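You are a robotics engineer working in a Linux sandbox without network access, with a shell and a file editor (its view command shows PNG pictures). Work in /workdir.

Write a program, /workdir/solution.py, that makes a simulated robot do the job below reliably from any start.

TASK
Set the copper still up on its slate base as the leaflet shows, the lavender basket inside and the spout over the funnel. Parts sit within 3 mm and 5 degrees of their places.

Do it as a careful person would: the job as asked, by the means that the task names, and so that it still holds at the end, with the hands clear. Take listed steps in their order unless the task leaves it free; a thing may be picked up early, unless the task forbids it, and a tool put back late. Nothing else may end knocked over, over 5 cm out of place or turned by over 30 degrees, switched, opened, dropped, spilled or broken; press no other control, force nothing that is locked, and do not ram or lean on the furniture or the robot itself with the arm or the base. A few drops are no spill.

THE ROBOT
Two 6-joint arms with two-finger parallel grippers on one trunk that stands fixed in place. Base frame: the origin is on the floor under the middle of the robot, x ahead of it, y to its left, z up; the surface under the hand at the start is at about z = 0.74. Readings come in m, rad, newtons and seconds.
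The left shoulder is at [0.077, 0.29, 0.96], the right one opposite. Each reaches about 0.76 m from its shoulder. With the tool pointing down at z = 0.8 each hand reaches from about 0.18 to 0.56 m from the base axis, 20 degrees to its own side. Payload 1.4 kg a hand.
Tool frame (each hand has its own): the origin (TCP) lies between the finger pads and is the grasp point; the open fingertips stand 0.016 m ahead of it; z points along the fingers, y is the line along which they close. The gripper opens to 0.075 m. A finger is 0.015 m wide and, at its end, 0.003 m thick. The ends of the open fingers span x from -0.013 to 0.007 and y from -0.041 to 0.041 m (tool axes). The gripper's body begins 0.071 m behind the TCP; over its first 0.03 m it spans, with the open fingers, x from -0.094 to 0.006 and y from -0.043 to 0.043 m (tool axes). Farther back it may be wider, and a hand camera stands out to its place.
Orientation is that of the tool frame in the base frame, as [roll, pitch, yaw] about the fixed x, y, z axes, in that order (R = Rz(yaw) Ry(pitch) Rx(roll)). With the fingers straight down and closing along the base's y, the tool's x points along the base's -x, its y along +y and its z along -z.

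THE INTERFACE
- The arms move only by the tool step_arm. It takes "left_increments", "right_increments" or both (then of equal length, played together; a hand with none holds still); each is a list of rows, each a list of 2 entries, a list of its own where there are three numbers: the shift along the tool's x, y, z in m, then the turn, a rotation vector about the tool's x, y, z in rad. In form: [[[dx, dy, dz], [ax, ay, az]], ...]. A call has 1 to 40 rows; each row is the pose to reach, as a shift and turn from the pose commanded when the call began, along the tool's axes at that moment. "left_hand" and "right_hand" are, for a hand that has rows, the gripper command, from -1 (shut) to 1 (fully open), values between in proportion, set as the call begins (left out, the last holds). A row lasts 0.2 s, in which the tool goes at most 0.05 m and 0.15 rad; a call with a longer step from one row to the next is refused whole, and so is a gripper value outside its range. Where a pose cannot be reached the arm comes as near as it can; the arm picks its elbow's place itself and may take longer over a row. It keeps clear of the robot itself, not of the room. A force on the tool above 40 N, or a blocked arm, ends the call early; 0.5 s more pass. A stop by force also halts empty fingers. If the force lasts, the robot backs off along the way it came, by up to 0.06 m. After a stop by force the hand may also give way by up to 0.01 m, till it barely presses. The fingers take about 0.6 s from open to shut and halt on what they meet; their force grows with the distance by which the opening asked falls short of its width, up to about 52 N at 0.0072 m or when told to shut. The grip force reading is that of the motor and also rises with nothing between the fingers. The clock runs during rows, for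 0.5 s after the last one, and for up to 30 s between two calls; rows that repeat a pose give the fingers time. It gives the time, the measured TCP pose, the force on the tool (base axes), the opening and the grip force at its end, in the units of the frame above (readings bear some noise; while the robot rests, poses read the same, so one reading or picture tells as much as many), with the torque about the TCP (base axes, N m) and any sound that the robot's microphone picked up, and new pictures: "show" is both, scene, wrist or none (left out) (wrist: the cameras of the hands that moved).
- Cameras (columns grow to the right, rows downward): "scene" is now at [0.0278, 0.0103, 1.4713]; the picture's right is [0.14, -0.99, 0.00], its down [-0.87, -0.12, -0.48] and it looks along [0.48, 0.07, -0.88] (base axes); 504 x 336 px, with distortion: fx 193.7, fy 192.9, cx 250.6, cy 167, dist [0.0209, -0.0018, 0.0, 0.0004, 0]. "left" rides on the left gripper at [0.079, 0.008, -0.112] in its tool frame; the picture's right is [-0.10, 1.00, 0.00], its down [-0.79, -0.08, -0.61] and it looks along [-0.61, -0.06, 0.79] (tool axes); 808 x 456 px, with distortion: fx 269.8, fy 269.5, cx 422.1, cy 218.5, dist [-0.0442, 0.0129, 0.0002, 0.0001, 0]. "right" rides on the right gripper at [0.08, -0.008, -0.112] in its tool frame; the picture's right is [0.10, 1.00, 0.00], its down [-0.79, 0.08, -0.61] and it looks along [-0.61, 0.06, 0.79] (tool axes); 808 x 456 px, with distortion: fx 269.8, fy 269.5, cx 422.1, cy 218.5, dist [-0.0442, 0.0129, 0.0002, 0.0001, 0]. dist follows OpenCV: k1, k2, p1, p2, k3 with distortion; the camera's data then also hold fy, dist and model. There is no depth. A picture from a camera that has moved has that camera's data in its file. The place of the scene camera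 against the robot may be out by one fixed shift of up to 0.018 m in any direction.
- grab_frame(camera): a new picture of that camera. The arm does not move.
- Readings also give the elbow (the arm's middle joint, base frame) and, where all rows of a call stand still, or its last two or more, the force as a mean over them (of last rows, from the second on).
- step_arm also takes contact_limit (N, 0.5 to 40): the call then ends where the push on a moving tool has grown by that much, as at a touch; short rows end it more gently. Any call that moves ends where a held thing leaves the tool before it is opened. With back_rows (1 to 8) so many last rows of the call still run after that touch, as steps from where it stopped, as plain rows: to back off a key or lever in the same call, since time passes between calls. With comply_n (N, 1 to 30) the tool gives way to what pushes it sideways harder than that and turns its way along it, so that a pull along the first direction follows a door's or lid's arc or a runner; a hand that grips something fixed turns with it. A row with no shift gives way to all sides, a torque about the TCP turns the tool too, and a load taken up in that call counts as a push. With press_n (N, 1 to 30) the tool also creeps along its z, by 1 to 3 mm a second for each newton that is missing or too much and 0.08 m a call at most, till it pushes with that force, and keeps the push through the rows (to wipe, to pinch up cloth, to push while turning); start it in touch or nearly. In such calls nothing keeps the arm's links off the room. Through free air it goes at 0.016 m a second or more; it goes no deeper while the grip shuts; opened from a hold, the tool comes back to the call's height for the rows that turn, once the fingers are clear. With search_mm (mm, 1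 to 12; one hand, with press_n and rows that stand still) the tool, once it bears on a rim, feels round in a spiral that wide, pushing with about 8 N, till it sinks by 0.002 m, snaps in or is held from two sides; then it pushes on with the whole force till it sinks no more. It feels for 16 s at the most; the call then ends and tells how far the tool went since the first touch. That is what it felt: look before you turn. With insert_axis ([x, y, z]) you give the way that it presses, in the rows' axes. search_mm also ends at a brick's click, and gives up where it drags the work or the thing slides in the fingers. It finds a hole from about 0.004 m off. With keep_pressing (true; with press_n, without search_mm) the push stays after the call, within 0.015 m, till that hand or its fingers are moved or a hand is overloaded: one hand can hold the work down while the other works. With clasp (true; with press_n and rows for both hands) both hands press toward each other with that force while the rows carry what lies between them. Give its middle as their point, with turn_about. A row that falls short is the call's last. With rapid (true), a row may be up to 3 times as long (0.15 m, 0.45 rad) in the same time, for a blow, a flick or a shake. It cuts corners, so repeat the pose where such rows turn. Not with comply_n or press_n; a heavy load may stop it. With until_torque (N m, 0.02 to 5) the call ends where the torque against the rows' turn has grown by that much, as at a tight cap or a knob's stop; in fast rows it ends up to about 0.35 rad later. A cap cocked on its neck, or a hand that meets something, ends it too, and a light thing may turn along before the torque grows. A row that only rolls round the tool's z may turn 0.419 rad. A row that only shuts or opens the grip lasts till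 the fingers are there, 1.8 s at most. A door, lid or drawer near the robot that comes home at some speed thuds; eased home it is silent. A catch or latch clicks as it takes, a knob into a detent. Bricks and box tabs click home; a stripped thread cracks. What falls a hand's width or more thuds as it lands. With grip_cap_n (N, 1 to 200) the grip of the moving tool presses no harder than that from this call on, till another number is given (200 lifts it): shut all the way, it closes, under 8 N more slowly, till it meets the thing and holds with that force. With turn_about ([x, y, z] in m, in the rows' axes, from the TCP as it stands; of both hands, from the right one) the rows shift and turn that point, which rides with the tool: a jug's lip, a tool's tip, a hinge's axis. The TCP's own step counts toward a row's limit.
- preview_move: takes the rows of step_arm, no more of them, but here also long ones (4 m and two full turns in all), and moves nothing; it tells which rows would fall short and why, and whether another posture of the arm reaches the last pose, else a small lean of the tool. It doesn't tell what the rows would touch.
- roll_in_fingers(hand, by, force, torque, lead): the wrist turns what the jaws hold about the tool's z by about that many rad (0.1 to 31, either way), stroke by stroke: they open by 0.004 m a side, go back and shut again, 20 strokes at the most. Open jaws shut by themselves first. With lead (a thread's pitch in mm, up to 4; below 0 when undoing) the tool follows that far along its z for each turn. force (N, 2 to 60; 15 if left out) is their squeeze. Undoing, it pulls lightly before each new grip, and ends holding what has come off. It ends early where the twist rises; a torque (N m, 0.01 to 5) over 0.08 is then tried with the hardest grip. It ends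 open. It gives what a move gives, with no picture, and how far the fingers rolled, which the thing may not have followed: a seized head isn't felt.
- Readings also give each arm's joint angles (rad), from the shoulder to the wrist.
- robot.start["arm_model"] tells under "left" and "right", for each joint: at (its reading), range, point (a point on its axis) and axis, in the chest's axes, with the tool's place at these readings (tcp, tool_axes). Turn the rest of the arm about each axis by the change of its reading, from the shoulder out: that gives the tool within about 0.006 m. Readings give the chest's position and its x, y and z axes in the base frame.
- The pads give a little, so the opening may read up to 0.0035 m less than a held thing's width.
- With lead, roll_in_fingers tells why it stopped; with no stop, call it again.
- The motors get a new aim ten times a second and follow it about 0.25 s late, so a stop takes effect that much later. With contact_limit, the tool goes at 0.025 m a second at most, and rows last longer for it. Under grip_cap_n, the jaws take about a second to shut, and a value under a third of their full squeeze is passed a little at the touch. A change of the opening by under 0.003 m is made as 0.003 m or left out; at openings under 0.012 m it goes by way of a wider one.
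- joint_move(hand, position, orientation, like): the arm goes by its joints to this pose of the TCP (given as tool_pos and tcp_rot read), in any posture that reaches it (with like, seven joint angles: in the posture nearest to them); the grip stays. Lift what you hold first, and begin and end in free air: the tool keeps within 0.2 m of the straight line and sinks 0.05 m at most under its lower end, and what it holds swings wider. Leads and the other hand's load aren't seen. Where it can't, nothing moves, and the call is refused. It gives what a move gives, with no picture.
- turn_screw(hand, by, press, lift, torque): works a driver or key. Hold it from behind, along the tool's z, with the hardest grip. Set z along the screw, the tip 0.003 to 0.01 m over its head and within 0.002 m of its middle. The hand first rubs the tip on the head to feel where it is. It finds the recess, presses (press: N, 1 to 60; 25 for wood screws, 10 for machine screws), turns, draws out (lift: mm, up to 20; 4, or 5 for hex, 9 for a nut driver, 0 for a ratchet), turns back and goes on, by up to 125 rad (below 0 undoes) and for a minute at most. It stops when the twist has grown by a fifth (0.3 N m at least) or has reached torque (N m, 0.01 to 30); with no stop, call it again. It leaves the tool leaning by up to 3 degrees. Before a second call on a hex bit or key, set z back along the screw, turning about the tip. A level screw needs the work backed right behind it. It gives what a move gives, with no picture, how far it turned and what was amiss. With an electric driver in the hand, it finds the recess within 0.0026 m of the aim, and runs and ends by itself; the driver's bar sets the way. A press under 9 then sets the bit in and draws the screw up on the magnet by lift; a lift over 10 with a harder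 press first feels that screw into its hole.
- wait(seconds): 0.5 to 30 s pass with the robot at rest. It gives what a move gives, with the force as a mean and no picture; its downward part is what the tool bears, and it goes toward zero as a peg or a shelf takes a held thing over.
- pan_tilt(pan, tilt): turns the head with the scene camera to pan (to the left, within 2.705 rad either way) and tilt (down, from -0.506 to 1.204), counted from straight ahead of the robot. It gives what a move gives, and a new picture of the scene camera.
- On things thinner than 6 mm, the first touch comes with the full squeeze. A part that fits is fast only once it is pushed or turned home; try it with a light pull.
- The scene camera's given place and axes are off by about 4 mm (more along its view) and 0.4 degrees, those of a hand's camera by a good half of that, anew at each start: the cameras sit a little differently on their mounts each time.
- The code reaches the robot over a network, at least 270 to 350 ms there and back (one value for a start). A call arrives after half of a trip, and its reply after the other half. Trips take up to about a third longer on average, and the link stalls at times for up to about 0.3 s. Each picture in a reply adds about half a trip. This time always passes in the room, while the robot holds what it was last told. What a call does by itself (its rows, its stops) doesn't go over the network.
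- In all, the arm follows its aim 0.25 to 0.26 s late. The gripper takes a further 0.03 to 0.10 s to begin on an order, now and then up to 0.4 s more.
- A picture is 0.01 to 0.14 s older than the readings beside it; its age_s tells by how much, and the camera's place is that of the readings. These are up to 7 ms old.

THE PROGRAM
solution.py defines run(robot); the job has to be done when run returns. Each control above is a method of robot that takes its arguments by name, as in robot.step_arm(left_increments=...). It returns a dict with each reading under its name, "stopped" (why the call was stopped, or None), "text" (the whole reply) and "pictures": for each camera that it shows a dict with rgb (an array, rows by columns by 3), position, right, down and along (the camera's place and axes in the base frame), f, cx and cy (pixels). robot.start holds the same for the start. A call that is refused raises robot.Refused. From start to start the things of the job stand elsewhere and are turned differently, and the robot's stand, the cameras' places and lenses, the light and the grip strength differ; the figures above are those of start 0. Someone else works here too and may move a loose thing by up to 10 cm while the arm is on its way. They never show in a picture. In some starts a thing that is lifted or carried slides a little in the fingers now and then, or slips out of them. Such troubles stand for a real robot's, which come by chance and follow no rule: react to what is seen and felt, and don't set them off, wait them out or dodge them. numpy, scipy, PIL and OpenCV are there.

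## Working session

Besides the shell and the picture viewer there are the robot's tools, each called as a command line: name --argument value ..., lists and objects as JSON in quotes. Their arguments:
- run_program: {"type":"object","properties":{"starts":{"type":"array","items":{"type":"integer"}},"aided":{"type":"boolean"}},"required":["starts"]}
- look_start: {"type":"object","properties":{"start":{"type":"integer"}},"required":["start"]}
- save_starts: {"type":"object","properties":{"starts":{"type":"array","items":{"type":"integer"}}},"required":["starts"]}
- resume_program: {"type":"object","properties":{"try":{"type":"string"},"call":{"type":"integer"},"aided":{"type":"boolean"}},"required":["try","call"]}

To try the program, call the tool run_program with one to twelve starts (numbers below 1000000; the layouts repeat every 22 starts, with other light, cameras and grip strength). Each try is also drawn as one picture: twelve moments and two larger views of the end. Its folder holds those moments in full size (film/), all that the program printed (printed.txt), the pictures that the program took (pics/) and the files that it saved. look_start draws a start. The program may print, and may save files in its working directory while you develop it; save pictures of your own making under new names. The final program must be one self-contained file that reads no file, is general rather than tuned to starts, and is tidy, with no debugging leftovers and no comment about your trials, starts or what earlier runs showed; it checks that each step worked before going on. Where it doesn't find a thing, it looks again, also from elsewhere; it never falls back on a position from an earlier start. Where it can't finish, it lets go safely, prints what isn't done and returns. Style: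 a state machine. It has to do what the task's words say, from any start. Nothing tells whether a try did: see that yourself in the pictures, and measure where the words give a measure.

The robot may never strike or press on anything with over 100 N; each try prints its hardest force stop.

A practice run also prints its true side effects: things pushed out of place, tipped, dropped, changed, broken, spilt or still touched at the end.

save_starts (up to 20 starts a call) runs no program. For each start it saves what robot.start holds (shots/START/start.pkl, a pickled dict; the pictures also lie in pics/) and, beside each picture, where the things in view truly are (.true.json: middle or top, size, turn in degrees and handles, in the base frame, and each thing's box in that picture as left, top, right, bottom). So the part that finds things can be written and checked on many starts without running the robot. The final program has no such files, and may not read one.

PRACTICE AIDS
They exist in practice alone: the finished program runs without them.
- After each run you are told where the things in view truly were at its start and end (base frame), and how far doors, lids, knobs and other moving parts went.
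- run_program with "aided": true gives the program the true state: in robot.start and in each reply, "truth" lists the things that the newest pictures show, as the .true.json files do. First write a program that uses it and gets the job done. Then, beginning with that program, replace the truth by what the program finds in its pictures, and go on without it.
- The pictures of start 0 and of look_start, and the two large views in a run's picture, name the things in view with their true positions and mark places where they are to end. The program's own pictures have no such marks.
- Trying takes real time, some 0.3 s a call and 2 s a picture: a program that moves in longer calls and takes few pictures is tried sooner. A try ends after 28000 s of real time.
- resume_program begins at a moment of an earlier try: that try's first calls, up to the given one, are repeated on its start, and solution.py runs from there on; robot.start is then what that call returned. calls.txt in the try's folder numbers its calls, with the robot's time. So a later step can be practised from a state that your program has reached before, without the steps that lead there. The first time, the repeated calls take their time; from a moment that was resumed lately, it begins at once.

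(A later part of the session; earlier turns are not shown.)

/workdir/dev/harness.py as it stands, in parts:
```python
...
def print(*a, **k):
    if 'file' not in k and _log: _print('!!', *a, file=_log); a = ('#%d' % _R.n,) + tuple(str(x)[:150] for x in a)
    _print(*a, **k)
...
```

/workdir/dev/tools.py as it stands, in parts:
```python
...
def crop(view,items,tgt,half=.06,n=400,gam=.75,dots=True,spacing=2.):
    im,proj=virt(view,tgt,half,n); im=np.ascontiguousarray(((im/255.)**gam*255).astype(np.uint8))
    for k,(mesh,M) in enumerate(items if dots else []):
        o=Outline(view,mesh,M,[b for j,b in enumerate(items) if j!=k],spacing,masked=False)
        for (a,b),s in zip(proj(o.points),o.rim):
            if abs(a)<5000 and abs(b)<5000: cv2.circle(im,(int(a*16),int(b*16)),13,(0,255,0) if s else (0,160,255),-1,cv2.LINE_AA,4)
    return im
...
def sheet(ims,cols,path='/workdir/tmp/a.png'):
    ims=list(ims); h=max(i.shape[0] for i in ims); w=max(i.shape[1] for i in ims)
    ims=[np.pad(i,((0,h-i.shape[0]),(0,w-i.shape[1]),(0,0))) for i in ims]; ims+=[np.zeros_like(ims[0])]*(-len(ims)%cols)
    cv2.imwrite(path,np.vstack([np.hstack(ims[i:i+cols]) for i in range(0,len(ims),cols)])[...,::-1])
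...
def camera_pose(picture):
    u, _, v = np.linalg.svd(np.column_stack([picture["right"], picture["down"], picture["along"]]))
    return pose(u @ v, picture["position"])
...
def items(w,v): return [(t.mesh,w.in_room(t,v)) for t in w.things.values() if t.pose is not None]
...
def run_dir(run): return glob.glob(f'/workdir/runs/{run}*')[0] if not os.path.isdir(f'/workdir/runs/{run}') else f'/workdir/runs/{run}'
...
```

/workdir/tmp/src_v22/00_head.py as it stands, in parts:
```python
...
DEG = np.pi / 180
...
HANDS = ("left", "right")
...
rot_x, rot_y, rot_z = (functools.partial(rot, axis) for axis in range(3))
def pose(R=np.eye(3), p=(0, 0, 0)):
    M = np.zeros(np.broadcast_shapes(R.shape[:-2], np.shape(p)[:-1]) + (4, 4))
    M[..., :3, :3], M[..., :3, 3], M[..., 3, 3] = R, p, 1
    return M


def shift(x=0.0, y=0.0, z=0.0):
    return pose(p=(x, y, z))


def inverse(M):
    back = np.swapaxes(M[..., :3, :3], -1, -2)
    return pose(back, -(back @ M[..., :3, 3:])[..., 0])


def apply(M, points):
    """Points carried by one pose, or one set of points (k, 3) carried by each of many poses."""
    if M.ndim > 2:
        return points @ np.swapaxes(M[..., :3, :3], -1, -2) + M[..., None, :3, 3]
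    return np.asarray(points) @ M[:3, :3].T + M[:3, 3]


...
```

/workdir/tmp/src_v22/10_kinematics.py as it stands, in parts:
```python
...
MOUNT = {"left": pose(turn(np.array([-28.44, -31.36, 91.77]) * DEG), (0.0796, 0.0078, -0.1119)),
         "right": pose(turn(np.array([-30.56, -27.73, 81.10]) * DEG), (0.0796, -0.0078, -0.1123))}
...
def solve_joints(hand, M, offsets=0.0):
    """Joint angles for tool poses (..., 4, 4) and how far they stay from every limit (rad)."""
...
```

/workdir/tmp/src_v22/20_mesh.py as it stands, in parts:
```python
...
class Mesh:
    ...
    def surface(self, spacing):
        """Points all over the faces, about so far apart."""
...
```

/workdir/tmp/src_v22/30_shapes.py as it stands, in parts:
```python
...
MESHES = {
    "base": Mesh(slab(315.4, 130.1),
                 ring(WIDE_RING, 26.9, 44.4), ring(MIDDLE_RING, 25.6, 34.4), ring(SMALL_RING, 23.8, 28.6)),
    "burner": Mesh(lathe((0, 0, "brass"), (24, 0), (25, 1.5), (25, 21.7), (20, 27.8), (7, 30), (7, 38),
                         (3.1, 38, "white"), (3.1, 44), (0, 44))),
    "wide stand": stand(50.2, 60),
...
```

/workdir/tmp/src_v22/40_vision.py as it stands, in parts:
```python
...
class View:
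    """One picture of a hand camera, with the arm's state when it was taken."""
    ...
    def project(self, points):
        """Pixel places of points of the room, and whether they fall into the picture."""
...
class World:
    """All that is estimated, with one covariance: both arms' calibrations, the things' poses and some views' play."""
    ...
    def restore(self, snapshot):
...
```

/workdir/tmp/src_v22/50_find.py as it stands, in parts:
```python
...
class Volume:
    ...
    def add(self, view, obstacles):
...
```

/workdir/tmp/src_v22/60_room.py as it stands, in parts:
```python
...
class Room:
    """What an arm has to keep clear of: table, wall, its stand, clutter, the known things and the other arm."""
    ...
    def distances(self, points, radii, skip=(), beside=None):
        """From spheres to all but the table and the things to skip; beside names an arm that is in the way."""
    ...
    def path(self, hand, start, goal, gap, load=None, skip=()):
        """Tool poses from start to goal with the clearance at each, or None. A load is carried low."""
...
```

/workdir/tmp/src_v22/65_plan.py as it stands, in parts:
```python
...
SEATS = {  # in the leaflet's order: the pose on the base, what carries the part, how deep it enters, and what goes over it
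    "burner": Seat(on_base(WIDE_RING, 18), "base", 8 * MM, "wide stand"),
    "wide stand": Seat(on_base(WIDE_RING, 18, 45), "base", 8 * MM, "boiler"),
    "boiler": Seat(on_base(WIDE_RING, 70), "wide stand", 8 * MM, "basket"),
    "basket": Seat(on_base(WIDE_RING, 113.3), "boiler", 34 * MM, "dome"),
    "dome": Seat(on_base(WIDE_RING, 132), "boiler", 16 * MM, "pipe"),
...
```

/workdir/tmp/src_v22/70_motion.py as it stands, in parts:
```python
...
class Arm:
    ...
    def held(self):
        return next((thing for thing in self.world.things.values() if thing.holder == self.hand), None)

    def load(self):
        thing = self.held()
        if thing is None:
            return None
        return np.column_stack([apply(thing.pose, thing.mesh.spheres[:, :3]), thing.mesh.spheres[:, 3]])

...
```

```bash
cd /workdir && cat src/65*
```

```text
# ---------------------------------------------------------------- grasps and moves

SPINS = np.arange(0, 360, 15) * DEG
FINGERTIP = np.array([-1.5, 0, 14.8]) * MM
TIP_CORNERS = np.array([(-8, 0, 16), (7, 0, 16)]) * MM
FULL_GAP = 75 * MM
STANDOFF = 38 * MM
GRASP = np.dtype([("tool", float, (4, 4)), ("point", float, 3), ("width", float), ("gap", float), ("cost", float),
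                  ("kind", int)])
Move = collections.namedtuple("Move", "cost hand grasp goal onto")


def back(distance):
    return shift(z=-distance)


def band(frames, width, depths, tilts, cost=0.0, square=0, rooms=(9, 5)):
    """Grasps across a width (mm), closing along the y of each frame; the tips pass its origin by a depth.

    They lean from its z by the tilts (degrees); those that lean by `square` are the surest.
    """
    rows = []
    for depth, tilt, room in itertools.product(depths, tilts, rooms):
        row = np.zeros(len(frames), GRASP)
        row["tool"] = frames @ pose(rot_y(np.pi - tilt * DEG)) @ shift(*depth * MM * Z - FINGERTIP)
        row["point"], row["width"], row["gap"] = frames[:, :3, 3], width * MM, min((width + 2 * room) * MM, FULL_GAP)
        row["cost"] = cost + ((abs(tilt) - square) / 30) ** 2 + (max(depths) - depth) / 2
        rows.append(row)
    return rows


def around(z, width, depths, cost=0.0, most=100, shoulder=0, **options):
    """Grasps across a part's axis at a height, raised till the fingertips shut above a shoulder."""
    rows = band(shift(z=z * MM) @ pose(rot_z(SPINS)), width, depths, range(-most, most + 1, 10), cost, **options)
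    for row in rows:
        row["tool"][:, 2, 3] += max(shoulder * MM - apply(row["tool"][0], TIP_CORNERS)[:, 2].min(), 0)
    return rows


def hoop(radius, z):
    """Grasps of a stand's upper hoop: across its wall, or across its height should the stand lie on its side."""
    spots = pose(rot_z(SPINS)) @ shift(radius * MM, 0, z * MM)
    ways = [spots @ pose(rot_z(side * np.pi / 2)) for side in (1, -1)]
    return [row for M in ways for row in band(M, 4.1, (10,), range(-40, 41, 10))] + [
        row for M, side in zip(ways, (1, -1)) for row in band(M @ pose(rot_x(side * np.pi / 2)), 13, (8,), (-20, 0, 20), 15)]


def along_pipe():
    slope, rows = np.arctan2(19.1, 133), []
    for x, half in itertools.product((42, 62, 88, 114), (0, SPINS[1] / 2)):
        frames = pose(rot_y(np.pi / 2 + slope), (x * MM, 0, (25 - (x - 7) * np.tan(slope)) * MM)) @ pose(rot_z(SPINS + half))
        rows += band(frames, 12, (9, 6.5, 4), (-115, -90, -65, 65, 90, 115), ((x - 62) / 40) ** 2, 90, (9, 5, 3))
    for x, z in ((0, 2.5), (140, -22.5)):
        rows += band(shift(x * MM, 0, z * MM) @ pose(rot_z(SPINS)), 20.6, (6,), range(-140, 141, 20), 14, 90)
    return rows


def along_thermometer():
    return [row for z, width, cost in ((45, 11.8, 0), (54, 11.8, 2), (20, 18.4, 4))
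            for row in around(z, width, (5, 3.5), cost, 140, square=60, rooms=(9, 5, 3))]


def around_pot():
    """Grasps of the neck; those cost more at which the hand's camera can't tell where the spout points."""
    rows = around(79, 23, (10, 6))
    for row in rows:
        eyes = (row["tool"] @ MOUNT["left"])[:, :3, 3]
        behind, beside = unit(eyes[:, :2])[:, 0] < -0.4, np.abs(unit(eyes - (0.06, 0, 0.02))[:, 1]) > 0.8
        row["cost"] += 6 * (behind | beside)
    return rows


def from_below(z, width):
    """Grasps of a part's foot, for when it has toppled."""
    return around(z, width, (4,), 15, 180, square=150, rooms=(9,))


BANDS = {"burner": lambda: around(17, 49.8, (4.5, 3)), "wide stand": lambda: hoop(48.15, 53.5),
         "boiler": lambda: around(70, 57.6, (6, 3), shoulder=63.5),
         "basket": lambda: around(50.5, 13.8, (7, 5)) + from_below(15, 47.8),
         "dome": lambda: around(73.5, 23, (7.5, 5), shoulder=66.8) + from_below(7, 68),
         "flask": lambda: around(23, 44, (8, 6)) + around(49, 23, (5,), 1),
         "funnel": lambda: around(29.5, 40.4, (7, 5)), "tall stand": lambda: hoop(38.15, 83.5),
         "pot": around_pot, "pipe": along_pipe, "thermometer": along_thermometer}


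def tightness(clearance, usual, least):
    return np.where(clearance > least, np.square(usual / np.maximum(clearance, least)), np.inf)


@functools.cache
def grasps(name):
    """A table of grasps with a column for each spin. Those of one kind differ only in depth and opening."""
    table = np.array(BANDS[name]())
    tools, distance = table["tool"].reshape(-1, 4, 4), MESHES[name].distance

    def finger_room(gaps, shifts):
        fingers, radii = finger_points(gaps.ravel())
        return np.min([(distance(apply(tools @ shift(x * MM, 0, z * MM), fingers)) - radii).min(1) for x, z in shifts], 0)

    cost = tightness(finger_room(table["gap"], ((0, 0), (0, -8), (0, -16))), 3.5 * MM, 1.2 * MM)
    cost += tightness((distance(apply(tools, HAND_SPHERES[:, :3])) - HAND_SPHERES[:, 3]).min(1), 6 * MM, 2 * MM)
    if "stand" not in name:  # the fingers should not meet a wider piece of the part as they shut
        cost += 10 * (finger_room(table["width"] + 4 * MM, ((-2, 1), (2, 1))) < 1.2 * MM)
    table["cost"] += cost.reshape(table.shape)
    places = np.column_stack([tools[:, :3, :3].reshape(-1, 9), table["point"].reshape(-1, 3)]).round(3) + 0.0
    table["kind"] = np.unique(places, axis=0, return_inverse=True)[1].reshape(table.shape)
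    return table[np.isfinite(table["cost"]).any(1)]


def alike_spins(name):
    """Which spins of a grasp are the same by the part's symmetry."""
    period = 1 if name in ROUND else len(SPINS) // 4 if "stand" in name else len(SPINS)
    return np.subtract.outer(np.arange(len(SPINS)), np.arange(len(SPINS))) % period == 0


def above_table(tools, gaps):
    fingers, radii = finger_points(gaps, FINGER_SPHERES[::4])
    return (((apply(tools, fingers)[..., 2] - radii).min(-1) > TABLE_Z)
            & ((apply(tools, HAND_SPHERES[:, :3])[..., 2] - HAND_SPHERES[:, 3]).min(-1) > TABLE_Z))


class Planner:
    """Chooses hand and grasp. Where one grasp can't serve both ends, the part goes by the table or the other hand."""

    STOPOVER_COST = 8.0
    BRUSH = 2 * MM  # by which a finger may, for want of a better grasp, give way to what stands beside a part

    def __init__(self, world, room):
        self.world, self.room = world, room
        self.random = np.random.default_rng(0)
        self.mishaps = {hand: [] for hand in HANDS}

    def strain(self, hand, tools):
        """The cost of reaching tool poses, with the ways to them and up from them, and of earlier mishaps there."""
        stops = (tools, tools @ back(STANDOFF), shift(z=50 * MM) @ tools)
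        margin = np.min([self.world.arms[hand].solve(M)[1] for M in stops], 0)
        cost = np.where(margin > 0.05, np.square(np.maximum(0.3 - margin, 0) / 0.12), np.inf)
        for M in self.mishaps[hand]:
            cost += 8 * np.exp(-np.square((tools - M)[..., :3, :] / (0.7, 0.7, 0.7, 0.04)).sum((-1, -2)))
        return cost

    def rate(self, hand, name, M, table):
        """For each grasp of a table, the cost of holding the part so at the pose M."""
        tools = M @ table["tool"]
        cost = np.where(np.isfinite(table["cost"]) & above_table(tools, table["gap"]), self.strain(hand, tools), np.inf)
        cost += 6 * behind_deck((tools @ back(STANDOFF) @ MOUNT[hand])[..., :3, 3], tools[..., :3, 3])
        least = np.full(cost.shape + (3,), np.inf)
        for rise, retreat in ((0, 0), (0, 15 * MM), (0, STANDOFF), (25 * MM, 0), (50 * MM, 0)):
            left = np.isfinite(cost) & (least[..., 1] > -self.BRUSH) & (least[..., 2] > 0)
            if left.any():
                stops = shift(z=rise) @ tools[left] @ back(retreat)
                least[left] = np.minimum(least[left], self.room.clearances(hand, stops, table["gap"][left], [name]))
        brushing = np.where(least[..., 1] > -self.BRUSH, 24 - 8 * np.minimum(least[..., 1] / MM, 1), np.inf)
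        return (cost + tightness(least[..., 0] + 2 * MM, 4 * MM, 2.5 * MM) + tightness(least[..., 2], 12 * MM, 2 * MM)
                + np.minimum(tightness(least[..., 1], 4 * MM, 0.5 * MM), brushing))

    def direct(self, hand, name, seat, pick, put):
        table, solve = grasps(name), self.world.arms[hand].solve
        q0, q1 = (solve(M @ table["tool"])[0] for M in (self.world.things[name].pose, seat))
        cost = (table["cost"] + pick)[:, :, None] + put[:, None] + np.where(alike_spins(name), 0, np.inf)
        cost += 0.3 * np.abs(q0[:, :, None] - q1[:, None])[..., 3:].sum(-1)
        kind, i, j = np.unravel_index(cost.argmin(), cost.shape)
        return Move(cost[kind, i, j], hand, table[kind, i], seat @ pose(rot_z(SPINS[j] - SPINS[i])), "seat")

    @contextlib.contextmanager
    def built_up_to(self, step):
        """Imagines the parts before a step of the leaflet in their seats."""
        things = self.world.things
        loose = {name: things[name].pose for name in list(SEATS)[:list(SEATS).index(step)]}
        for name in loose:
            things[name].pose = things["base"].pose @ SEATS[name].pose
        try:
            yield
        finally:
            for name, M in loose.items():
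                things[name].pose = M

    def time_to_fetch(self, name):
        """The step before which a part has to be brought out, as the still would be in the way later; or None."""
        def cost(step):
            """The mean of the three best grasps at a step; a missing one counts as a poor one."""
            with self.built_up_to(step), self.room.arms_parked():
                costs = np.min([table["cost"] + self.rate(hand, name, M, table) for hand in HANDS], 0).ravel()
            return np.r_[np.minimum(costs[cheapest(costs, 3, table["kind"].ravel())], 40), 20, 20, 20][:3].mean() + 20 * np.isinf(costs).all()

        table, M = grasps(name), self.world.things[name].pose
        steps, at_its_turn = list(SEATS)[:list(SEATS).index(name)], cost(name)
        if at_its_turn < self.STOPOVER_COST or not steps:
            return None
        costs = np.array([cost(step) for step in steps])
        return steps[np.flatnonzero(costs <= costs.min() + 1)[-1]] if costs.min() < at_its_turn - self.STOPOVER_COST else None

    def choose(self, name, seat, ways, giver=None):
        """The best next move of a part onto its seat, the table or into the air; or None."""
        hands = [hand for hand in HANDS if hand != giver]
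        table, M = grasps(name), self.world.things[name].pose
        with self.room.arms_parked(hands):
            picks = {hand: self.rate(hand, name, M, table) for hand in hands}
        with self.built_up_to(name), self.room.arms_parked():
            puts = {hand: self.rate(hand, name, seat, table) for hand in HANDS}
        moves = [self.direct(hand, name, seat, picks[hand], puts[hand]) for hand in hands if "seat" in ways]
        if all(move.cost > 2 * self.STOPOVER_COST for move in moves):
            firsts = {hand: (table["cost"] + picks[hand]).ravel() for hand in hands}
            seconds = {hand: (table["cost"] + np.where(alike_spins(name), puts[hand][:, None], np.inf).min(-1)).ravel()
                       for hand in HANDS}
            rights = above_table(lying(MESHES[name], np.eye(3)) @ table["tool"], table["gap"]) | (name == "pipe")
            onward = np.where(rights, table["cost"] + 3 * self.STOPOVER_COST, np.inf).ravel()
            for onto, poses, costs in self.stopovers(name):
                if onto in ways and len(poses):
                    toppled = onto == "table" and poses[0, 2, 2] < 0.9 and name not in ("funnel", "thermometer")
                    rest = {hand: np.minimum(cost, onward) if toppled else cost for hand, cost in seconds.items()}
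                    with self.room.arms_parked():
                        moves += self.by_way_of(name, onto, poses, costs, firsts, rest)
        return min((move for move in moves if np.isfinite(move.cost)), key=lambda move: move.cost, default=None)

    def stopovers(self, name):
        """Sets of poses, each alike but for place and yaw, in which a part can wait for a new grasp; with costs."""
        tilt = angle_between(self.world.in_room(self.world.things[name])[:3, 2], Z)
        rests = [("table", roll, TABLE_Z) for rank, roll in enumerate(resting_rolls(name))
                 if rank <= (name in ("pipe", "funnel")) or abs(roll) < tilt + 10 * DEG]
        if name == "pipe":
            rests += [("table", 72 * DEG, TABLE_Z), ("table", -72 * DEG, TABLE_Z)]
            rests += itertools.product(["air"], np.array([0, 30, -30, 60, -60]) * DEG, (0.85, 0.94))
        return (self.free_spots(name, onto, rot_x(roll), height) for onto, roll, height in rests)

    def free_spots(self, name, onto, R, height):
        """Poses of a part, turned by R and any yaw and with its lowest point at a height, that are clear of all else."""
        mesh, random = MESHES[name], self.random
        x, y, yaw = random.uniform((0.2, -0.4, 0), (0.58, 0.5, 2 * np.pi), (3000 if onto == "table" else 600, 3)).T
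        poses = pose(rot_z(yaw), np.column_stack([x, y, 0 * x])) @ lying(mesh, R, height)
        points = apply(poses, mesh.spheres[::3, :3])
        free = self.room.distances(points, 0, [name]).min(1)
        if onto == "table":
            free = np.minimum(free, (points[..., :2] - (self.room.near_edge, self.room.right_edge)).min((1, 2)))
        cost = tightness(free, 35 * MM, 15 * MM)
        chosen = cheapest(cost + random.uniform(0, 6, len(cost)), 400)
        return onto, poses[chosen], cost[chosen]

    def by_way_of(self, name, onto, poses, costs, firsts, seconds):
        """Moves to the best of some stopover poses, each with the cost of the whole way to the seat."""
        table, moves = grasps(name).ravel(), []
        level = above_table(poses[0] @ table["tool"], table["gap"])
        for giver, taker in itertools.product(firsts, seconds):
            a, b = (cheapest(np.where(level, cost, np.inf), 70, table["kind"]) for cost in (firsts[giver], seconds[taker]))
            if not len(a) or not len(b) or (onto == "air" and giver == taker):
                continue
            first = costs[:, None] + firsts[giver][a] + self.strain(giver, poses[:, None] @ table["tool"][a])
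            second = seconds[taker][b] + self.strain(taker, poses[:, None] @ table["tool"][b])
            crowding = hands_crowding(table[a], table[b]) if onto == "air" else np.zeros((len(a), len(b)))
            second = (np.float32(second)[:, None] + np.float32(crowding)).min(-1)
            k, i = np.unravel_index(cheapest((first + second).ravel(), 120), first.shape)
            if not len(k):
                continue
            first = costs[k] + firsts[giver][a[i]] + self.rate(giver, name, poses[k], table[a[i]])
            for n in cheapest(first + second[k, i], 5, k):
                M, grasp, parked = poses[k[n]], table[a[i[n]]], dict(self.room.bodies)
                if onto == "air":
                    self.room.set_arm(giver, M @ grasp["tool"], grasp["gap"])
                with self.built_up_to(name):
                    rest = (seconds[taker][b] + self.rate(taker, name, M, table[b])).min()
                self.room.bodies = parked
                moves.append(Move(first[n] + rest + self.STOPOVER_COST, giver, grasp, M, onto))
        return moves

    def outlets(self, name, goal, onto):
        """Sets of poses for a held part, from its goal to the last resort: just over the table, turned as it is."""
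        if goal is not None:
            yield onto, goal[None], 0.0
        if onto == "seat":
            yield onto, goal @ pose(rot_z(SPINS[alike_spins(name)[0]])), 3.0
        for way, poses, costs in self.stopovers(name):
            if way == "table":
                yield way, poses @ pose(rot_z(self.random.choice(SPINS, len(poses)) * (name in ROUND))), costs
        for rise in np.arange(0, 40, 8) * MM:
            yield self.free_spots(name, "table", self.world.in_room(self.world.things[name])[:3, :3], TABLE_Z + rise)

    def outlet(self, hand, name, grasp, goal, onto):
        """The best move of a held part with the grasp as it now is, or None."""
        for way, poses, costs in self.outlets(name, goal, onto):
            costs = costs + self.rate(hand, name, poses, np.repeat(grasp[None], len(poses)))
            if np.isfinite(costs).any():
                return Move(costs.min(), hand, grasp, poses[costs.argmin()], way)
        return None

    def lookout(self, hand, places, weights, gap, load, earlier, across):
        """The worth of a hand's best free view of some weighted places, and the tool's pose for it.

        It is away from earlier views, and looks across a direction unless that is zero.
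        """
        yaw, pitch, roll, distance = self.random.uniform((-2.2, -0.2, -1.9, 0.08), (2.2, 1.1, 1.9, 0.3), (1500, 4)).T
        targets = places[self.random.choice(len(places), len(yaw), p=weights / weights.sum())]
        tools = pose(pointing_down(yaw, pitch, roll), targets) @ pose(p=-distance[:, None] * Z)
        tools = np.concatenate([PARK[hand][None], tools[self.world.arms[hand].solve(tools)[1] > 0.15]])
        cameras = tools @ MOUNT[hand]
        worth = sharpness(cameras, places) * weights * (1.1 - np.square(unit(places - cameras[:, None, :3, 3]) @ across)) ** 2
        worth /= 1 + tightness(self.room.clearances(hand, tools, gap, load=load, rough=True).min(1), 20 * MM, 30 * MM)[:, None]
        for view in earlier:
            worth *= 1 - np.exp(-np.square((cameras[:, :3, 3] - view.eye) / 0.12).sum(1, keepdims=True))
        best = np.r_[0, np.argsort(-worth.sum(1))[:20]]
        worth = [worth[k] @ in_sight(cameras[k, :3, 3], places, self.world.obstacles()) for k in best]
        return max(worth), tools[best[np.argmax(worth)]]


def sharpness(cameras, places):
    """From 0 to 1: how well hand cameras at poses show each of some places."""
    x, y, z = np.moveaxis(apply(inverse(cameras), places), -1, 0)
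    framed = (np.abs(x) < 1.3 * z) & (np.abs(y) < 0.72 * z) & ((y < -0.12 * z) | (np.abs(x) > 0.7 * z))
    return framed * np.minimum(0.2 ** 2 / (x * x + y * y + z * z), 1)


def cheapest(costs, count, kinds=None):
    """The indices of the lowest finite costs, only one of each kind."""
    order = np.argsort(costs, kind="stable")
    if kinds is not None:
        order = order[np.sort(np.unique(kinds[order], return_index=True)[1])]
    return order[np.isfinite(costs[order])][:count]


def hands_crowding(firsts, seconds):
    """The cost of two hands holding one part at once, for each pair of grasps."""
    def spheres(table):
        fingers, radii = finger_points(table["gap"], FINGER_SPHERES[::6])
        solid = np.vstack([HAND_SPHERES[:32:2], HAND_SPHERES[32:], (*-HAND, 50 * MM)])
        return np.concatenate([apply(table["tool"], fingers), apply(table["tool"], solid[:, :3])], 1), np.r_[radii, solid[:, 3]]

    (a, radii), (b, _) = spheres(firsts), spheres(seconds)
    gaps = [(cdist(b.reshape(-1, 3), one) - radii).min(1).reshape(b.shape[:2]) - radii for one in a]
    return tightness(np.min(gaps, -1), 25 * MM, 10 * MM)


# ---------------------------------------------------------------- the leaflet

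def on_base(ring, height, yaw=0):
    return pose(rot_z(yaw * DEG), (ring * MM, 0, height * MM))


Seat = collections.namedtuple("Seat", "pose support depth cover")
SEATS = {  # in the leaflet's order: the pose on the base, what carries the part, how deep it enters, and what goes over it
    "burner": Seat(on_base(WIDE_RING, 18), "base", 8 * MM, "wide stand"),
    "wide stand": Seat(on_base(WIDE_RING, 18, 45), "base", 8 * MM, "boiler"),
    "boiler": Seat(on_base(WIDE_RING, 70), "wide stand", 8 * MM, "basket"),
    "basket": Seat(on_base(WIDE_RING, 113.3), "boiler", 34 * MM, "dome"),
    "dome": Seat(on_base(WIDE_RING, 132), "boiler", 16 * MM, "pipe"),
    "flask": Seat(on_base(SMALL_RING, 18), "base", 8 * MM, "funnel"),
    "funnel": Seat(on_base(SMALL_RING, 59.6), "flask", 13.5 * MM, "pot"),
    "tall stand": Seat(on_base(MIDDLE_RING, 18, 45), "base", 8 * MM, "pot"),
    "pot": Seat(on_base(MIDDLE_RING, 100), "tall stand", 8 * MM, "pipe"),
    "pipe": Seat(on_base(WIDE_RING, 215), "dome", 13 * MM, "thermometer"),
    "thermometer": Seat(on_base(WIDE_RING, 241), "pipe", 14 * MM, None)}
```

```bash
cd /workdir && cat fk tb; cat dev/fake.py | head -150; tail -22 runs/030_start1000/calls.txt | cut -c1-200
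```

```text
#!/bin/bash
cd /workdir; python build.py; printf '%s\n' "$@" | xargs -P2 -n1 ./py dev/fake.py
#!/bin/bash
cd /workdir; python build.py; printf '%s\n' "${@:-burner wide_stand boiler basket dome flask funnel tall_stand pot pipe thermometer}" | xargs -P2 -n1 ./py tmp/tumble.py
"""The state machine on an ideal robot with perfect sight. fake.py MAP[:seed[:pdrop[:pmove]]] ..."""
from surveytest import *
import sol
VERBOSE=False
sol.best_spin=lambda world,views,*a: (0.0,bool(views) and np.random.random()<.6)
Arm.FRICTION=Arm.FRICTION*0; Arm.GIVE=Arm.GIVE*0
class FArm(Arm):
    def __init__(s,job,hand):
        s.job,s.room,s.world,s.hand=job,job.room,job.world,hand; s.calibration=s.world.arms[hand]; s.q=s.calibration.joints_for(PARK[hand]); s.command=forward(hand,s.q); s.gap=.075; s.drag,s.bias=np.zeros((2,6)); s.picture=None; s.refresh()
    def send(s,poses,picture=False,gap=None):
        j=s.job; j.calls+=1; j.rows+=len(poses)
        if gap is not None: s.gap=j.move.grasp['width'] if gap==0 else min(gap,.075)
        q,m=solve_joints(s.hand,poses); g=guard_clearances(s.calibration,q+s.calibration.values[:6],np.full(len(q),s.gap))
        if m.min()<0 or g.min()<0: j.log.append('(%s margin %.2f guard %.0f)'%(j.st,m.min(),g.min()*1e3))
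        if j.st in('approach','carry','plan','inspect','recover','lift','sight') and len(poses)>3:
            T=np.array([s.calibration.frames(a,0)[-1] for a in q[1:]]); c=s.room.clearances(s.hand,T,s.gap,[j.name],s.load())
            if c[:,1:].min()<0: j.log.append('(%s HIT %.0f)'%(j.st,c[:,1:].min()*1e3))
        s.command=poses[-1]; s.q=q[-1]; s.refresh()
        if j.st=='carry' and s.held() is not None and j.rng.random()<j.pdrop and j.drops<2:
            j.drops+=1; n=s.held().name; k=j.rng.integers(len(poses)); at=(poses[k]@s.held().pose)[:3,3]
            j.truth[n]=j.random_rest(n,at,.06,True); s.gap=0.; raise Trouble('dropped at %s roll %.0f'%(j.truth[n][:2,3].round(2),angle_between(j.truth[n][:3,2],Z)/DEG))
class FJob(Job):
    def __init__(s,n,seed=0,pdrop=0,pmove=0,shuffle=0):
        o=mapped(n); s.__dict__.update(o.__dict__); s.__dict__.pop('giver',0); s.world.steady=None; s.agenda=None; s.setbacks=collections.Counter(); s.move=s.aim=None; s.last_view=None; s.carries=0
        s.calls=s.rows=s.drops=s.moves=0; s.log=[]; s.truth={}; s.rng=np.random.default_rng(seed); s.pdrop,s.pmove=pdrop,pmove; s.st=''
        s.arms={h:FArm(s,h) for h in HANDS}
        for name in SEATS if shuffle else ():
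            t=s.things[name]; M0=t.pose; c0=t.centre()
            if apply(M0,t.mesh.corners)[:,2].min()>TABLE_Z+.003 or (name=='pipe' and c0[2]>.755): continue
            gap=lambda M: (s.room.distances(apply(M,t.mesh.spheres[:,:3]),t.mesh.spheres[:,3],[name])).min()
            g0=gap(M0)
            for k in range(200):
                c=c0+np.r_[s.rng.uniform(-shuffle,shuffle,2),0]; M=shift(*c)@pose(rot_z(s.rng.uniform(0,6.3)))@shift(*-c0)@M0; P=apply(M,t.mesh.corners)
                if gap(M)>min(g0,.02) and P[:,0].min()>min(s.room.near_edge+.01,apply(M0,t.mesh.corners)[:,0].min()) and P[:,1].min()>s.room.right_edge and np.hypot(c[0]-.077,abs(c[1])-.29)<max(.56,np.hypot(c0[0]-.077,abs(c0[1])-.29)): t.pose=M; break
    def random_rest(s,n,at,r,tumble):
        mesh=MESHES[n]
        for k in range(3000):
            rolls=resting_rolls(n)[:2 if n=='funnel' else 9]
            if tumble: M=shift(*at[:2]+s.rng.normal(0,r*(.6+k/300),2))@lying(mesh,rot_z(s.rng.uniform(0,6.3))@rot_x(rolls[0] if s.rng.random()<.5 else s.rng.choice(rolls)))
            else: M=shift(*s.rng.uniform(-.07,.07,2))@s.things[n].pose
            P=apply(M,mesh.spheres[:,:3]); c=apply(M,mesh.centre)
            if s.room.distances(P,0,[n]).min()>(.004 if tumble else .012) and c[0]>s.room.near_edge+.02 and c[1]>s.room.right_edge+.02: return M
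        return s.things[n].pose
    def observe(s,arm,earlier=(),retake=True):
        for n,M in list(s.truth.items()):
            if s.things[n].pose is not None and s.things[n].holder is None: s.missing[n]=s.things[n].centre()
        v=s.last_view=View.__new__(View); v.eye,v.hand,v.tool,v.gap=(arm.tool@MOUNT[arm.hand])[:3,3],arm.hand,arm.tool,arm.gap; return v
    def sight(s):
        r=super().sight()
        if not VERBOSE: return r
        v=s.last_view; P=apply(s.world.in_room(s.part),landmarks(s.name)); ray=unit(P.mean(0)-v.eye)
        s.log.append('(sight %s d%.2f side%.2f sharp%.2f)'%(s.name,np.linalg.norm(P.mean(0)-v.eye),abs(ray@s.place('pot')[:3,1]),sharpness((v.tool@MOUNT[v.hand])[None],P).mean())); return r
    def measure(s,name):
        s.examine([name]); s.missing.pop(name,None)
    def seek(s,name):
        s.world.put(name,s.truth.pop(name),[.001]*6); del s.missing[name]
    def enter(s,state):
        s.st=state.__name__; t0=time.time()
        if s.st=='approach':
            m=s.move; s.log.append('%s:%s%s%.0f'%(s.name[:4],m.hand[0],{'seat':'','table':'T','air':'A'}[m.onto],m.cost))
            if s.giver is None and s.rng.random()<s.pmove and s.moves<2 and apply(s.part.pose,s.part.mesh.corners)[:,2].min()<TABLE_Z+.003:
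                s.moves+=1; s.truth[s.name]=s.random_rest(s.name,None,0,False); s.log.append('moved to %s'%s.truth[s.name][:2,3].round(2))
        r=super().enter(state)
        if time.time()-t0>25: s.log.append('(%s %.0fs)'%(s.st,time.time()-t0))
        return r
def play(key,verbose=False):
    a=key.split(':'); j=FJob(int(a[0]),*[f(x) for f,x in zip((int,float,float,float),a[1:])]); t0=time.time()
    sol.print=lambda t: j.log.append('!'+t.split(': ',1)[-1])
    state=j.take_stock
    while state is not None: state=j.enter(state)
    L=[x for x in j.log if verbose or x[0] in '!(m' or 'T' in x or 'A' in x or float(x.split(':')[1].lstrip('lrTA'))>6]
    L=[k+(' x%d'%n if n>1 else '') for k,n in ((k,len(list(g))) for k,g in itertools.groupby(L))]
    print(key,'%d calls %.0fs'%(j.calls,time.time()-t0),' '.join(L)[:900],flush=True); return j
if __name__=='__main__':
    for k in sys.argv[1:]:
        try: play(k)
        except Exception as e:
            import traceback; print(k,'CRASH',repr(e)[:100],[(f.name,f.lineno) for f in traceback.extract_tb(e.__traceback__)[-3:]])
275 670.2 s step_arm
276 671.5 s step_arm
277 672.7 s step_arm
278 674.0 s step_arm
279 675.0 s step_arm
280 677.6 s step_arm
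281 686.0 s step_arm
282 687.8 s step_arm
283 688.8 s step_arm
284 693.1 s step_arm
285 699.2 s step_arm
286 705.8 s step_arm
287 710.8 s step_arm
288 716.8 s step_arm
289 721.9 s step_arm
290 727.3 s step_arm
291 733.5 s step_arm
292 740.8 s step_arm
293 746.8 s step_arm
294 750.8 s step_arm
295 755.8 s step_arm
296 759.9 s step_arm
```

```bash
cd /workdir && cat dev/tumble.py dev/tools.py dev/surveytest.py 2>/dev/null | cut -c1-260; ls dev
```

```text
import sys; sys.path.insert(0,'/workdir/dev')
from sol import *
import pickle, json, time, glob, os
np.set_printoptions(precision=2,suppress=True,linewidth=190)
_restore0=World.restore
World.restore=lambda s,snap,*a: _restore0(s,snap if len(snap)==4 else (*snap,{}))
def bare(w):
    v,c,p,_=w.snapshot(); n=len(w.first_covariance); return v,c[:n,:n],p,{}
def virt(view,tgt,half=0.06,n=400):
    z=np.array(tgt)-view.eye; d=np.linalg.norm(z); z/=d; x=unit(np.cross(z,Z)); y=np.cross(z,x)
    f=n/2/half*d; R=np.c_[x,y,z]
    u,w=np.meshgrid(np.arange(n)-n/2+.5,np.arange(n)-n/2+.5)
    uv=view.project(view.eye+np.stack([u/f,w/f,np.ones_like(u)],-1)@R.T)[0].astype(np.float32)
    im=cv2.remap(view.rgb,uv,None,cv2.INTER_CUBIC)
    def proj(P):
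        Q=(P-view.eye)@R; return Q[:,:2]/Q[:,2:]*f+n/2-.5
    return im,proj
def crop(view,items,tgt,half=.06,n=400,gam=.75,dots=True,spacing=2.):
    im,proj=virt(view,tgt,half,n); im=np.ascontiguousarray(((im/255.)**gam*255).astype(np.uint8))
    for k,(mesh,M) in enumerate(items if dots else []):
        o=Outline(view,mesh,M,[b for j,b in enumerate(items) if j!=k],spacing,masked=False)
        for (a,b),s in zip(proj(o.points),o.rim):
            if abs(a)<5000 and abs(b)<5000: cv2.circle(im,(int(a*16),int(b*16)),13,(0,255,0) if s else (0,160,255),-1,cv2.LINE_AA,4)
    return im
def overlay(view,world,k=1,gam=.8):
    im=cv2.resize(((view.rgb/255.)**gam*255).astype(np.uint8),None,fx=k,fy=k,interpolation=cv2.INTER_CUBIC)
    os_=[world.outline(view,n) for n,t in world.things.items() if t.pose is not None and (t.holder is None or t.holder==view.hand or t.holder in world.tools)]+finger_outlines(view)
    for o in os_:
        for (a,b),s in zip((o.uv+.5)*k-.5,o.rim): cv2.circle(im,(int(a*16),int(b*16)),11,(0,255,0) if s else (0,160,255),-1,cv2.LINE_AA,4)
    return im
def sheet(ims,cols,path='/workdir/tmp/a.png'):
    ims=list(ims); h=max(i.shape[0] for i in ims); w=max(i.shape[1] for i in ims)
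    ims=[np.pad(i,((0,h-i.shape[0]),(0,w-i.shape[1]),(0,0))) for i in ims]; ims+=[np.zeros_like(ims[0])]*(-len(ims)%cols)
    cv2.imwrite(path,np.vstack([np.hstack(ims[i:i+cols]) for i in range(0,len(ims),cols)])[...,::-1])
def up(x,y,yaw=0,z=.74): return pose(rot_z(yaw*DEG),(x,y,z))
def cal(w,sd=False):
    for h,a in w.arms.items():
        v=a.values; s=np.sqrt(np.diag(w.covariance)[w.arm_slot[h]]); k=np.r_[[1/DEG]*10,[1000]*3,[1/DEG]*3,[1000]*3,[1/DEG]*3]
        print(h[0],*[(v*k)[a:b] for a,b in((0,6),(6,10),(10,13),(13,16),(16,19),(19,22))])
        if sd: print('   sd',s*k)
NAMES={'slate still base':'base','spirit burner':'burner','wide iron stand':'wide stand','copper boiler':'boiler','lavender basket':'basket','onion dome':'dome','small glass flask':'flask','enamel funnel':'funnel','tall iron stand':'tall stand','cooling pot':'
SETS={int(p.split('start')[1].split('/')[0]):p for p in glob.glob('/workdir/runs/00[78]_start*/survey.pkl')}
def truth(n):
    T={}
    for f in glob.glob(f'/workdir/shots/{n if n<40 else n%22}/pics/*.true.json'):
        d=json.load(open(f))
        for t in (d if isinstance(d,list) else d.get('things',d.get('truth'))):
            if t['name'] in NAMES: T.setdefault(NAMES[t['name']],t)
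    return T
def true_pose(name,t):
    c=np.array(t['centre']); yaw=t['yaw']
    if 'stand' in name: yaw+=45
    if name=='pot': c=c-0.017*rot_z(yaw*DEG)[:,0]
    return up(c[0],c[1],yaw)
def survey(n,w):
    S=pickle.load(open(SETS[n],'rb'))
    return [w.admit(View(w.arms[s['h']],s['r']['pictures'][s['h']],solve_joints(s['h'],tool_pose(s['r'],s['h']))[0],s['r'][s['h']+'_finger_gap']),w.views) for s in S]
def fitted(n,path='/workdir/tmp/fits.pkl'):
    w=World(); V=survey(n,w); snap,play=pickle.load(open(path,'rb'))[n]; w.restore(snap)
    for v,p in zip(V,play): v.play[:]=p; v.update()
    return w,V
def bestviews(V,p,k=3):
    p=np.array(p,float); ok=[v for v in V if v.sees(p+np.array([[0,0,0],[.03,0,0],[-.03,0,0],[0,.03,0],[0,-.03,0]]))[1].all()]
    return sorted(ok,key=lambda v:np.linalg.norm(v.eye-p))[:k]

def found(n):
    w=World(); V=survey(n,w); snap,plays=pickle.load(open(f'/workdir/tmp/found{n}.pkl','rb')); w.restore(snap,V,plays); return w,V
def alltruth(n):
    T=truth(n)
    if n in SETS:
        for s in pickle.load(open(SETS[n],'rb')):
            for t in s['r'].get('truth',[]):
                if t['name'] in NAMES: T.setdefault(NAMES[t['name']],t)
    return T

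def camera_pose(picture):
    u, _, v = np.linalg.svd(np.column_stack([picture["right"], picture["down"], picture["along"]]))
    return pose(u @ v, picture["position"])
def obs(run,n,when='after'):
    """world and view of a logged observation"""
    run=run_dir(run)
    o=pickle.load(open(f'{run}/obs{n:04d}.pkl','rb')); w=World(); w.restore(o[when]); w.tools=dict(o['tools']); h=o['hand']
    pic=dict(o['pic'],rgb=cv2.imdecode(o['pic']['rgb'],1))
    v=View(w.arms[h],pic,o['q'] if 'q' in o else solve_joints(h,camera_pose(pic)@inverse(MOUNT[h]))[0],o['gap'])
    w.admit(v)
    if when=='after': v.play[:]=o['play']; v.update()
    w.tools[h]=v.tool; v.o=o
    return w,v
def items(w,v): return [(t.mesh,w.in_room(t,v)) for t in w.things.values() if t.pose is not None]
def rel_truth(T,B=None):
    """true poses (about mesh.centre) in the base's frame: name -> (centre, yaw, tilt)"""
    b=B or T['base']; M=up(*b['centre'][:2],b['yaw'])
    return {k:(apply(inverse(M),np.array(t['centre']))*1e3,(t['yaw']-b['yaw']+180)%360-180,t['tilt']) for k,t in T.items()}
def history(run,names,lo=0,hi=9999,flip=None):
    run=run_dir(run); B=None
    for f in sorted(glob.glob(run+'/obs*.pkl')):
        n=int(f[-8:-4]); o=pickle.load(open(f,'rb')); B=o['truth'].get('base',B)
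        if not lo<=n<=hi or B is None: continue
        T=rel_truth(o['truth'],B); w=World(); w.restore(o['after']); P=o['after'][2]; h=o['hand']
        w.tools=dict(o['tools']); t=P[o['name']] if o['name'] in P else (None,None)
        w.arms[h].payload=((6,MASS[o['name']],apply(t[0],MESHES[o['name']].mass_centre)),) if t[1]==h else ()
        w.tools[h]=w.arms[h].frames(o['q'],o['play'])[-1]; s=''
        for k in names or [o['name']]:
            if k in T and P[k][0] is not None:
                M=inverse(P['base'][0])@w.in_room(w.things[k]); c=apply(M,MESHES[k].centre)*1e3
                yaw=heading(M[:3,0])/DEG-(45 if 'stand' in k else 0); per=90 if 'stand' in k else 360
                s+=' | %s%s true %s yaw %.0f tilt %d err %s'%(k[:5],'*' if P[k][1] else '',T[k][0].round(1),T[k][1],T[k][2],(c-T[k][0]).round(1))+('' if k in ROUND else ' %.1f'%((yaw-T[k][1]+per/2)%per-per/2))
        if s: print(n,h[0],s)
def run_dir(run): return glob.glob(f'/workdir/runs/{run}*')[0] if not os.path.isdir(f'/workdir/runs/{run}') else f'/workdir/runs/{run}'
def run_views(run,w,count=16):
    """the survey views of a run, from its pics folder"""
    V=[]
    for f in sorted(glob.glob(run_dir(run)+'/pics/*.png')):
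        h=f[:-4].split('_')[-1]
        if h in HANDS and not os.path.basename(f).startswith('000'):
            pic=json.load(open(f[:-4]+'.json')); pic['rgb']=cv2.imread(f)[...,::-1].copy()
            V.append(w.admit(View(w.arms[h],pic,solve_joints(h,camera_pose(pic)@inverse(MOUNT[h]))[0],0.0749),V))
            if len(V)==count: break
    return V

def scatter(x,y,c=None,title='',size=(400,400),lim=None):
    import cv2, numpy as np
    im=np.full((size[1],size[0],3),255,np.uint8); x,y=np.asarray(x,float),np.asarray(y,float)
    (x0,x1),(y0,y1)=lim or ((x.min(),x.max()),(y.min(),y.max()))
    U=lambda a:(35+(a-x0)/(x1-x0+1e-12)*(size[0]-45)); V=lambda a:(size[1]-20-(a-y0)/(y1-y0+1e-12)*(size[1]-35))
    for lo,hi,k in ((x0,x1,0),(y0,y1,1)):
        st=10**np.floor(np.log10((hi-lo)/3)); st*=[1,2,5,10][np.searchsorted([8,16,40],(hi-lo)/st)]
        for t in np.arange(np.ceil(lo/st),hi/st+1e-9)*st:
            if k==0: cv2.line(im,(int(U(t)),0),(int(U(t)),size[1]-20),(225,)*3); cv2.putText(im,'%g'%round(t,6),(int(U(t))-12,size[1]-6),0,.35,(0,0,0))
            else: cv2.line(im,(35,int(V(t))),(size[0],int(V(t))),(225,)*3); cv2.putText(im,'%g'%round(t,6),(0,int(V(t))+3),0,.35,(0,0,0))
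    c=np.zeros(len(x)) if c is None else np.asarray(c,float)
    col=cv2.applyColorMap(((c-c.min())/(np.ptp(c)+1e-12)*255).astype(np.uint8)[:,None],cv2.COLORMAP_JET)[:,0]
    for a,b,k in zip(U(x),V(y),col): cv2.circle(im,(int(a),int(b)),2,k.tolist(),-1)
    cv2.putText(im,title,(40,12),0,.45,(0,0,0)); return im
from tools import *
def offline_job():
    j=Job.__new__(Job); j.world=World(); j.things=j.world.things; j.room=Room(j.world); j.planner=Planner(j.world,j.room); j.arms={}; j.missing={}; return j
def test(key):
    j=offline_job(); w=j.world
    if key.isdigit(): n=int(key); V=survey(n,w); T=alltruth(n)
    else: n=int(key.split('start')[1]); V=run_views(key,w); T=truth(n)
    t0=time.time(); ok=locate_base(w,V); t1=time.time(); j.map_table(V); t2=time.time()
    R=rel_truth(T); B=inverse(w.things['base'].pose); s=''
    for k,t in w.things.items():
        if t.pose is None: s+=' MISSING %s'%k
        elif k in R:
            e=(apply(B,t.centre())*1e3-R[k][0])
            if np.linalg.norm(e)>5: s+=' %s %s'%(k,e.round())
    print(key,ok,'%.0f+%.0fs'%(t1-t0,t2-t1),s,flush=True)
    pickle.dump(dict(world=bare(w),edges=(j.room.near_edge,j.room.right_edge),H=j.room.heights,plays=[v.play for v in V]),open(f'/workdir/tmp/map{n}.pkl','wb'))
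def mapped(n):
    j=offline_job(); d=pickle.load(open(f'/workdir/tmp/map{n}.pkl','rb')); j.world.restore(d['world']); j.room.near_edge,j.room.right_edge=d['edges']; j.room.set_clutter(d['H'])
    for h in HANDS: j.room.set_arm(h,PARK[h],0.07); j.world.tools[h]=PARK[h]
    return j
if __name__=='__main__':
    for k in sys.argv[1:]: test(k)
__pycache__
armfit.py
base.py
bodyfit.py
crops.py
data3.py
ed.py
fake.py
fingerfit.py
harness.py
lagfit.py
mesh.py
probe_tail.py
proffit.py
replay.py
seekview.py
sfm.py
shapefit.py
shapes0.py
shapes1.py
show3.py
small.py
sol.py
survey_opt.py
surveytest.py
tools.py
```

```bash
cd /workdir && ls runs | cut -c1-3 | uniq -c | tr '\n' ' '; cat > tmp/mv1.py <<'E'
from surveytest import *
for run in sorted(glob.glob('/workdir/runs/02[2-9]*')):
    last={}; held=set()
    for f in sorted(glob.glob(run+'/obs*.pkl')):
        o=pickle.load(open(f,'rb')); P=o['after'][2]
        for k,t in o['truth'].items():
            if k not in SEATS: continue
            c=np.array(t['centre'])
            if k in last:
                c0=np.array(last[k]['centre'])
                if np.linalg.norm(c-c0)>.012 and abs(c[2]-c0[2])<.004 and k not in held and k==o['name'] and t['tilt']==last[k]['tilt']:
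                    w=World(); w.restore(o['before'] if 'before' in o else o['after']); r=Room(w); M0=last[k]['M']
                    M=shift(*c)@pose(rot_z((t['yaw']-last[k]['yaw'])*DEG))@shift(*-c0)@M0
                    S=MESHES[k].surface(.002)
                    print(run[-12:],f[-8:-4],k,'by',((c-c0)*1e3).round(),'%.0f'%(np.linalg.norm(c-c0)*1e3),'yaw',(t['yaw']-last[k]['yaw']+180)%360-180,'clear before %.0f after %.0f'%tuple(r.distances(apply(m,S),0,[k]).min()*1e3 for m in (M0,M)))
            if P[k][0] is not None and P[k][1] is None and np.linalg.norm(apply(P[k][0],MESHES[k].centre)-c)<.015: last[k]=dict(t,M=P[k][0]); held.discard(k)
            else: last.pop(k,None)
        for k in SEATS:
            if P[k][1] is not None: held.add(k)
E
./py tmp/mv1.py
```

```text
      1 002       1 004       1 005       1 006       2 007      10 008       1 009       1 010       1 011       4 012       8 013       1 014       1 015       1 016       2 017       1 018       2 019       1 020       1 022       9 023       8 024       8 025       8 026       8 027       8 028       8 029       8 030 /024_start85 0060 boiler by [-47. -39.   0.] 61 yaw -1.0 clear before 54 after 44
/025_start65 0085 boiler by [-41.  -6.   0.] 41 yaw -12.0 clear before 39 after 43
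/026_start79 0083 basket by [70. 42.  1.] 82 yaw -4.0 clear before 60 after 57
/026_start89 0041 wide stand by [-79. -12.   0.] 80 yaw 0.0 clear before 60 after 60
/026_start90 0043 wide stand by [-18. -62.   0.] 65 yaw -1.0 clear before 60 after 25
/026_start91 0152 tall stand by [18. 26.  0.] 32 yaw 0.0 clear before 13 after 12
/026_start92 0022 burner by [49. 19.  0.] 53 yaw 1.0 clear before 60 after 60
/026_start94 0403 pipe by [-50. -11.   0.] 51 yaw -5.0 clear before 36 after 15
027_start101 0041 wide stand by [-45. -67.   0.] 81 yaw -1.0 clear before 60 after 31
027_start103 0087 basket by [-19.   5.   1.] 20 yaw -6.0 clear before 53 after 35
027_start103 0133 flask by [-60. -11.   0.] 61 yaw -2.0 clear before 26 after 12
027_start109 0269 pipe by [185.  50.   2.] 192 yaw -90.0 clear before 60 after 14
028_start130 0042 wide stand by [-39. -56.   0.] 68 yaw -1.0 clear before 53 after 29
028_start136 0210 pipe by [ 79. -34.   0.] 86 yaw 2.0 clear before 28 after 60
028_start138 0125 flask by [ 58. -57.   0.] 81 yaw 6.0 clear before 42 after -15
029_start113 0022 burner by [ 2. 79.  0.] 79 yaw 1.0 clear before 37 after 46
029_start113 0040 burner by [ 51. -33.   0.] 61 yaw -6.0 clear before 45 after 2
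029_start115 0069 boiler by [ -5. -14.   0.] 15 yaw -1.0 clear before 47 after 35
029_start115 0084 boiler by [-46. -13.   0.] 48 yaw -4.0 clear before 35 after 43
029_start117 0253 thermometer by [ -9. 281.   0.] 281 yaw -23.0 clear before 22 after 29
029_start121 0066 boiler by [  2. -37.   0.] 37 yaw -4.0 clear before 60 after 40
029_start126 0029 burner by [-37. -38.   0.] 53 yaw -14.0 clear before 50 after 14
029_start127 0102 dome by [ -7. -65.   0.] 65 yaw 0.0 clear before 37 after 28
```

```bash
cd /workdir && ls runs/030_start1000/pics/*.png | tail -22 | xargs -n1 basename | tr '\n' ' '; cat > tmp/v2.py <<'E'
from surveytest import *
run=run_dir(sys.argv[1]); c=np.array(eval(sys.argv[2])); ims=[]; w=World()
for f in sorted(glob.glob(run+'/pics/*.png')):
    h=f[:-4].split('_')[-1]; n=int(os.path.basename(f)[:3])
    if h in HANDS and int(sys.argv[3])<=n<=int(sys.argv[4]):
        pic=json.load(open(f[:-4]+'.json')); pic['rgb']=cv2.imread(f)[...,::-1].copy()
        v=View(w.arms[h],pic,solve_joints(h,camera_pose(pic)@inverse(MOUNT[h]))[0],0.03)
        if v.project(c[None])[1][0]:
            im=crop(v,[],c,.1,250); cv2.putText(im,str(n),(3,14),0,.5,(255,255,0)); ims.append(im)
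sheet(ims[-10:],5)
E
./py tmp/v2.py 030_start1000 '(0.286,0.264,0.749)' 268 296
```

```text
291_right.png 293_right.png 298_right.png 299_left.png 300_left.png 308_left.png 309_right.png 315_left.png 322_left.png 323_left.png 326_left.png 327_left.png 328_left.png 329_left.png 331_left.png 332_left.png 333_left.png 334_left.png 335_left.png 336_left.png 337_left.png 339_left.png 
```

View /workdir/tmp/a.png

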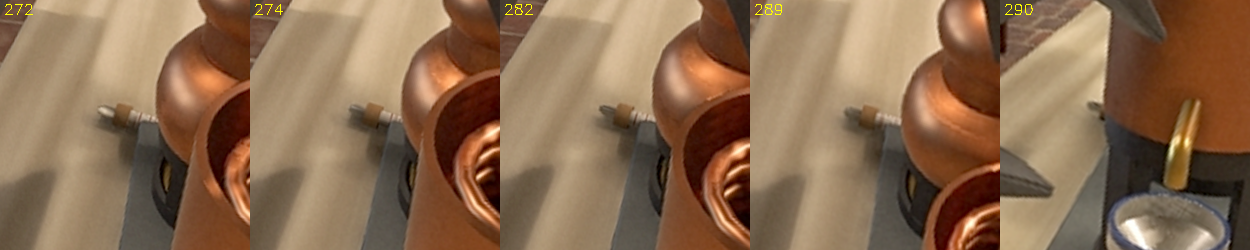

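```bash
cd /workdir && ./py tmp/v2.py 030_start1000 '(0.286,0.3,0.749)' 20 100 && sed -i 's/sheet(ims\[-10:\],5)/sheet(ims[:int(sys.argv[5])] if len(sys.argv)>5 else ims[-10:],5)/' tmp/v2.py && ./py tmp/v2.py 030_start1000 '(0.286,0.3,0.749)' 50 200 20
```

```text
(no output)
```

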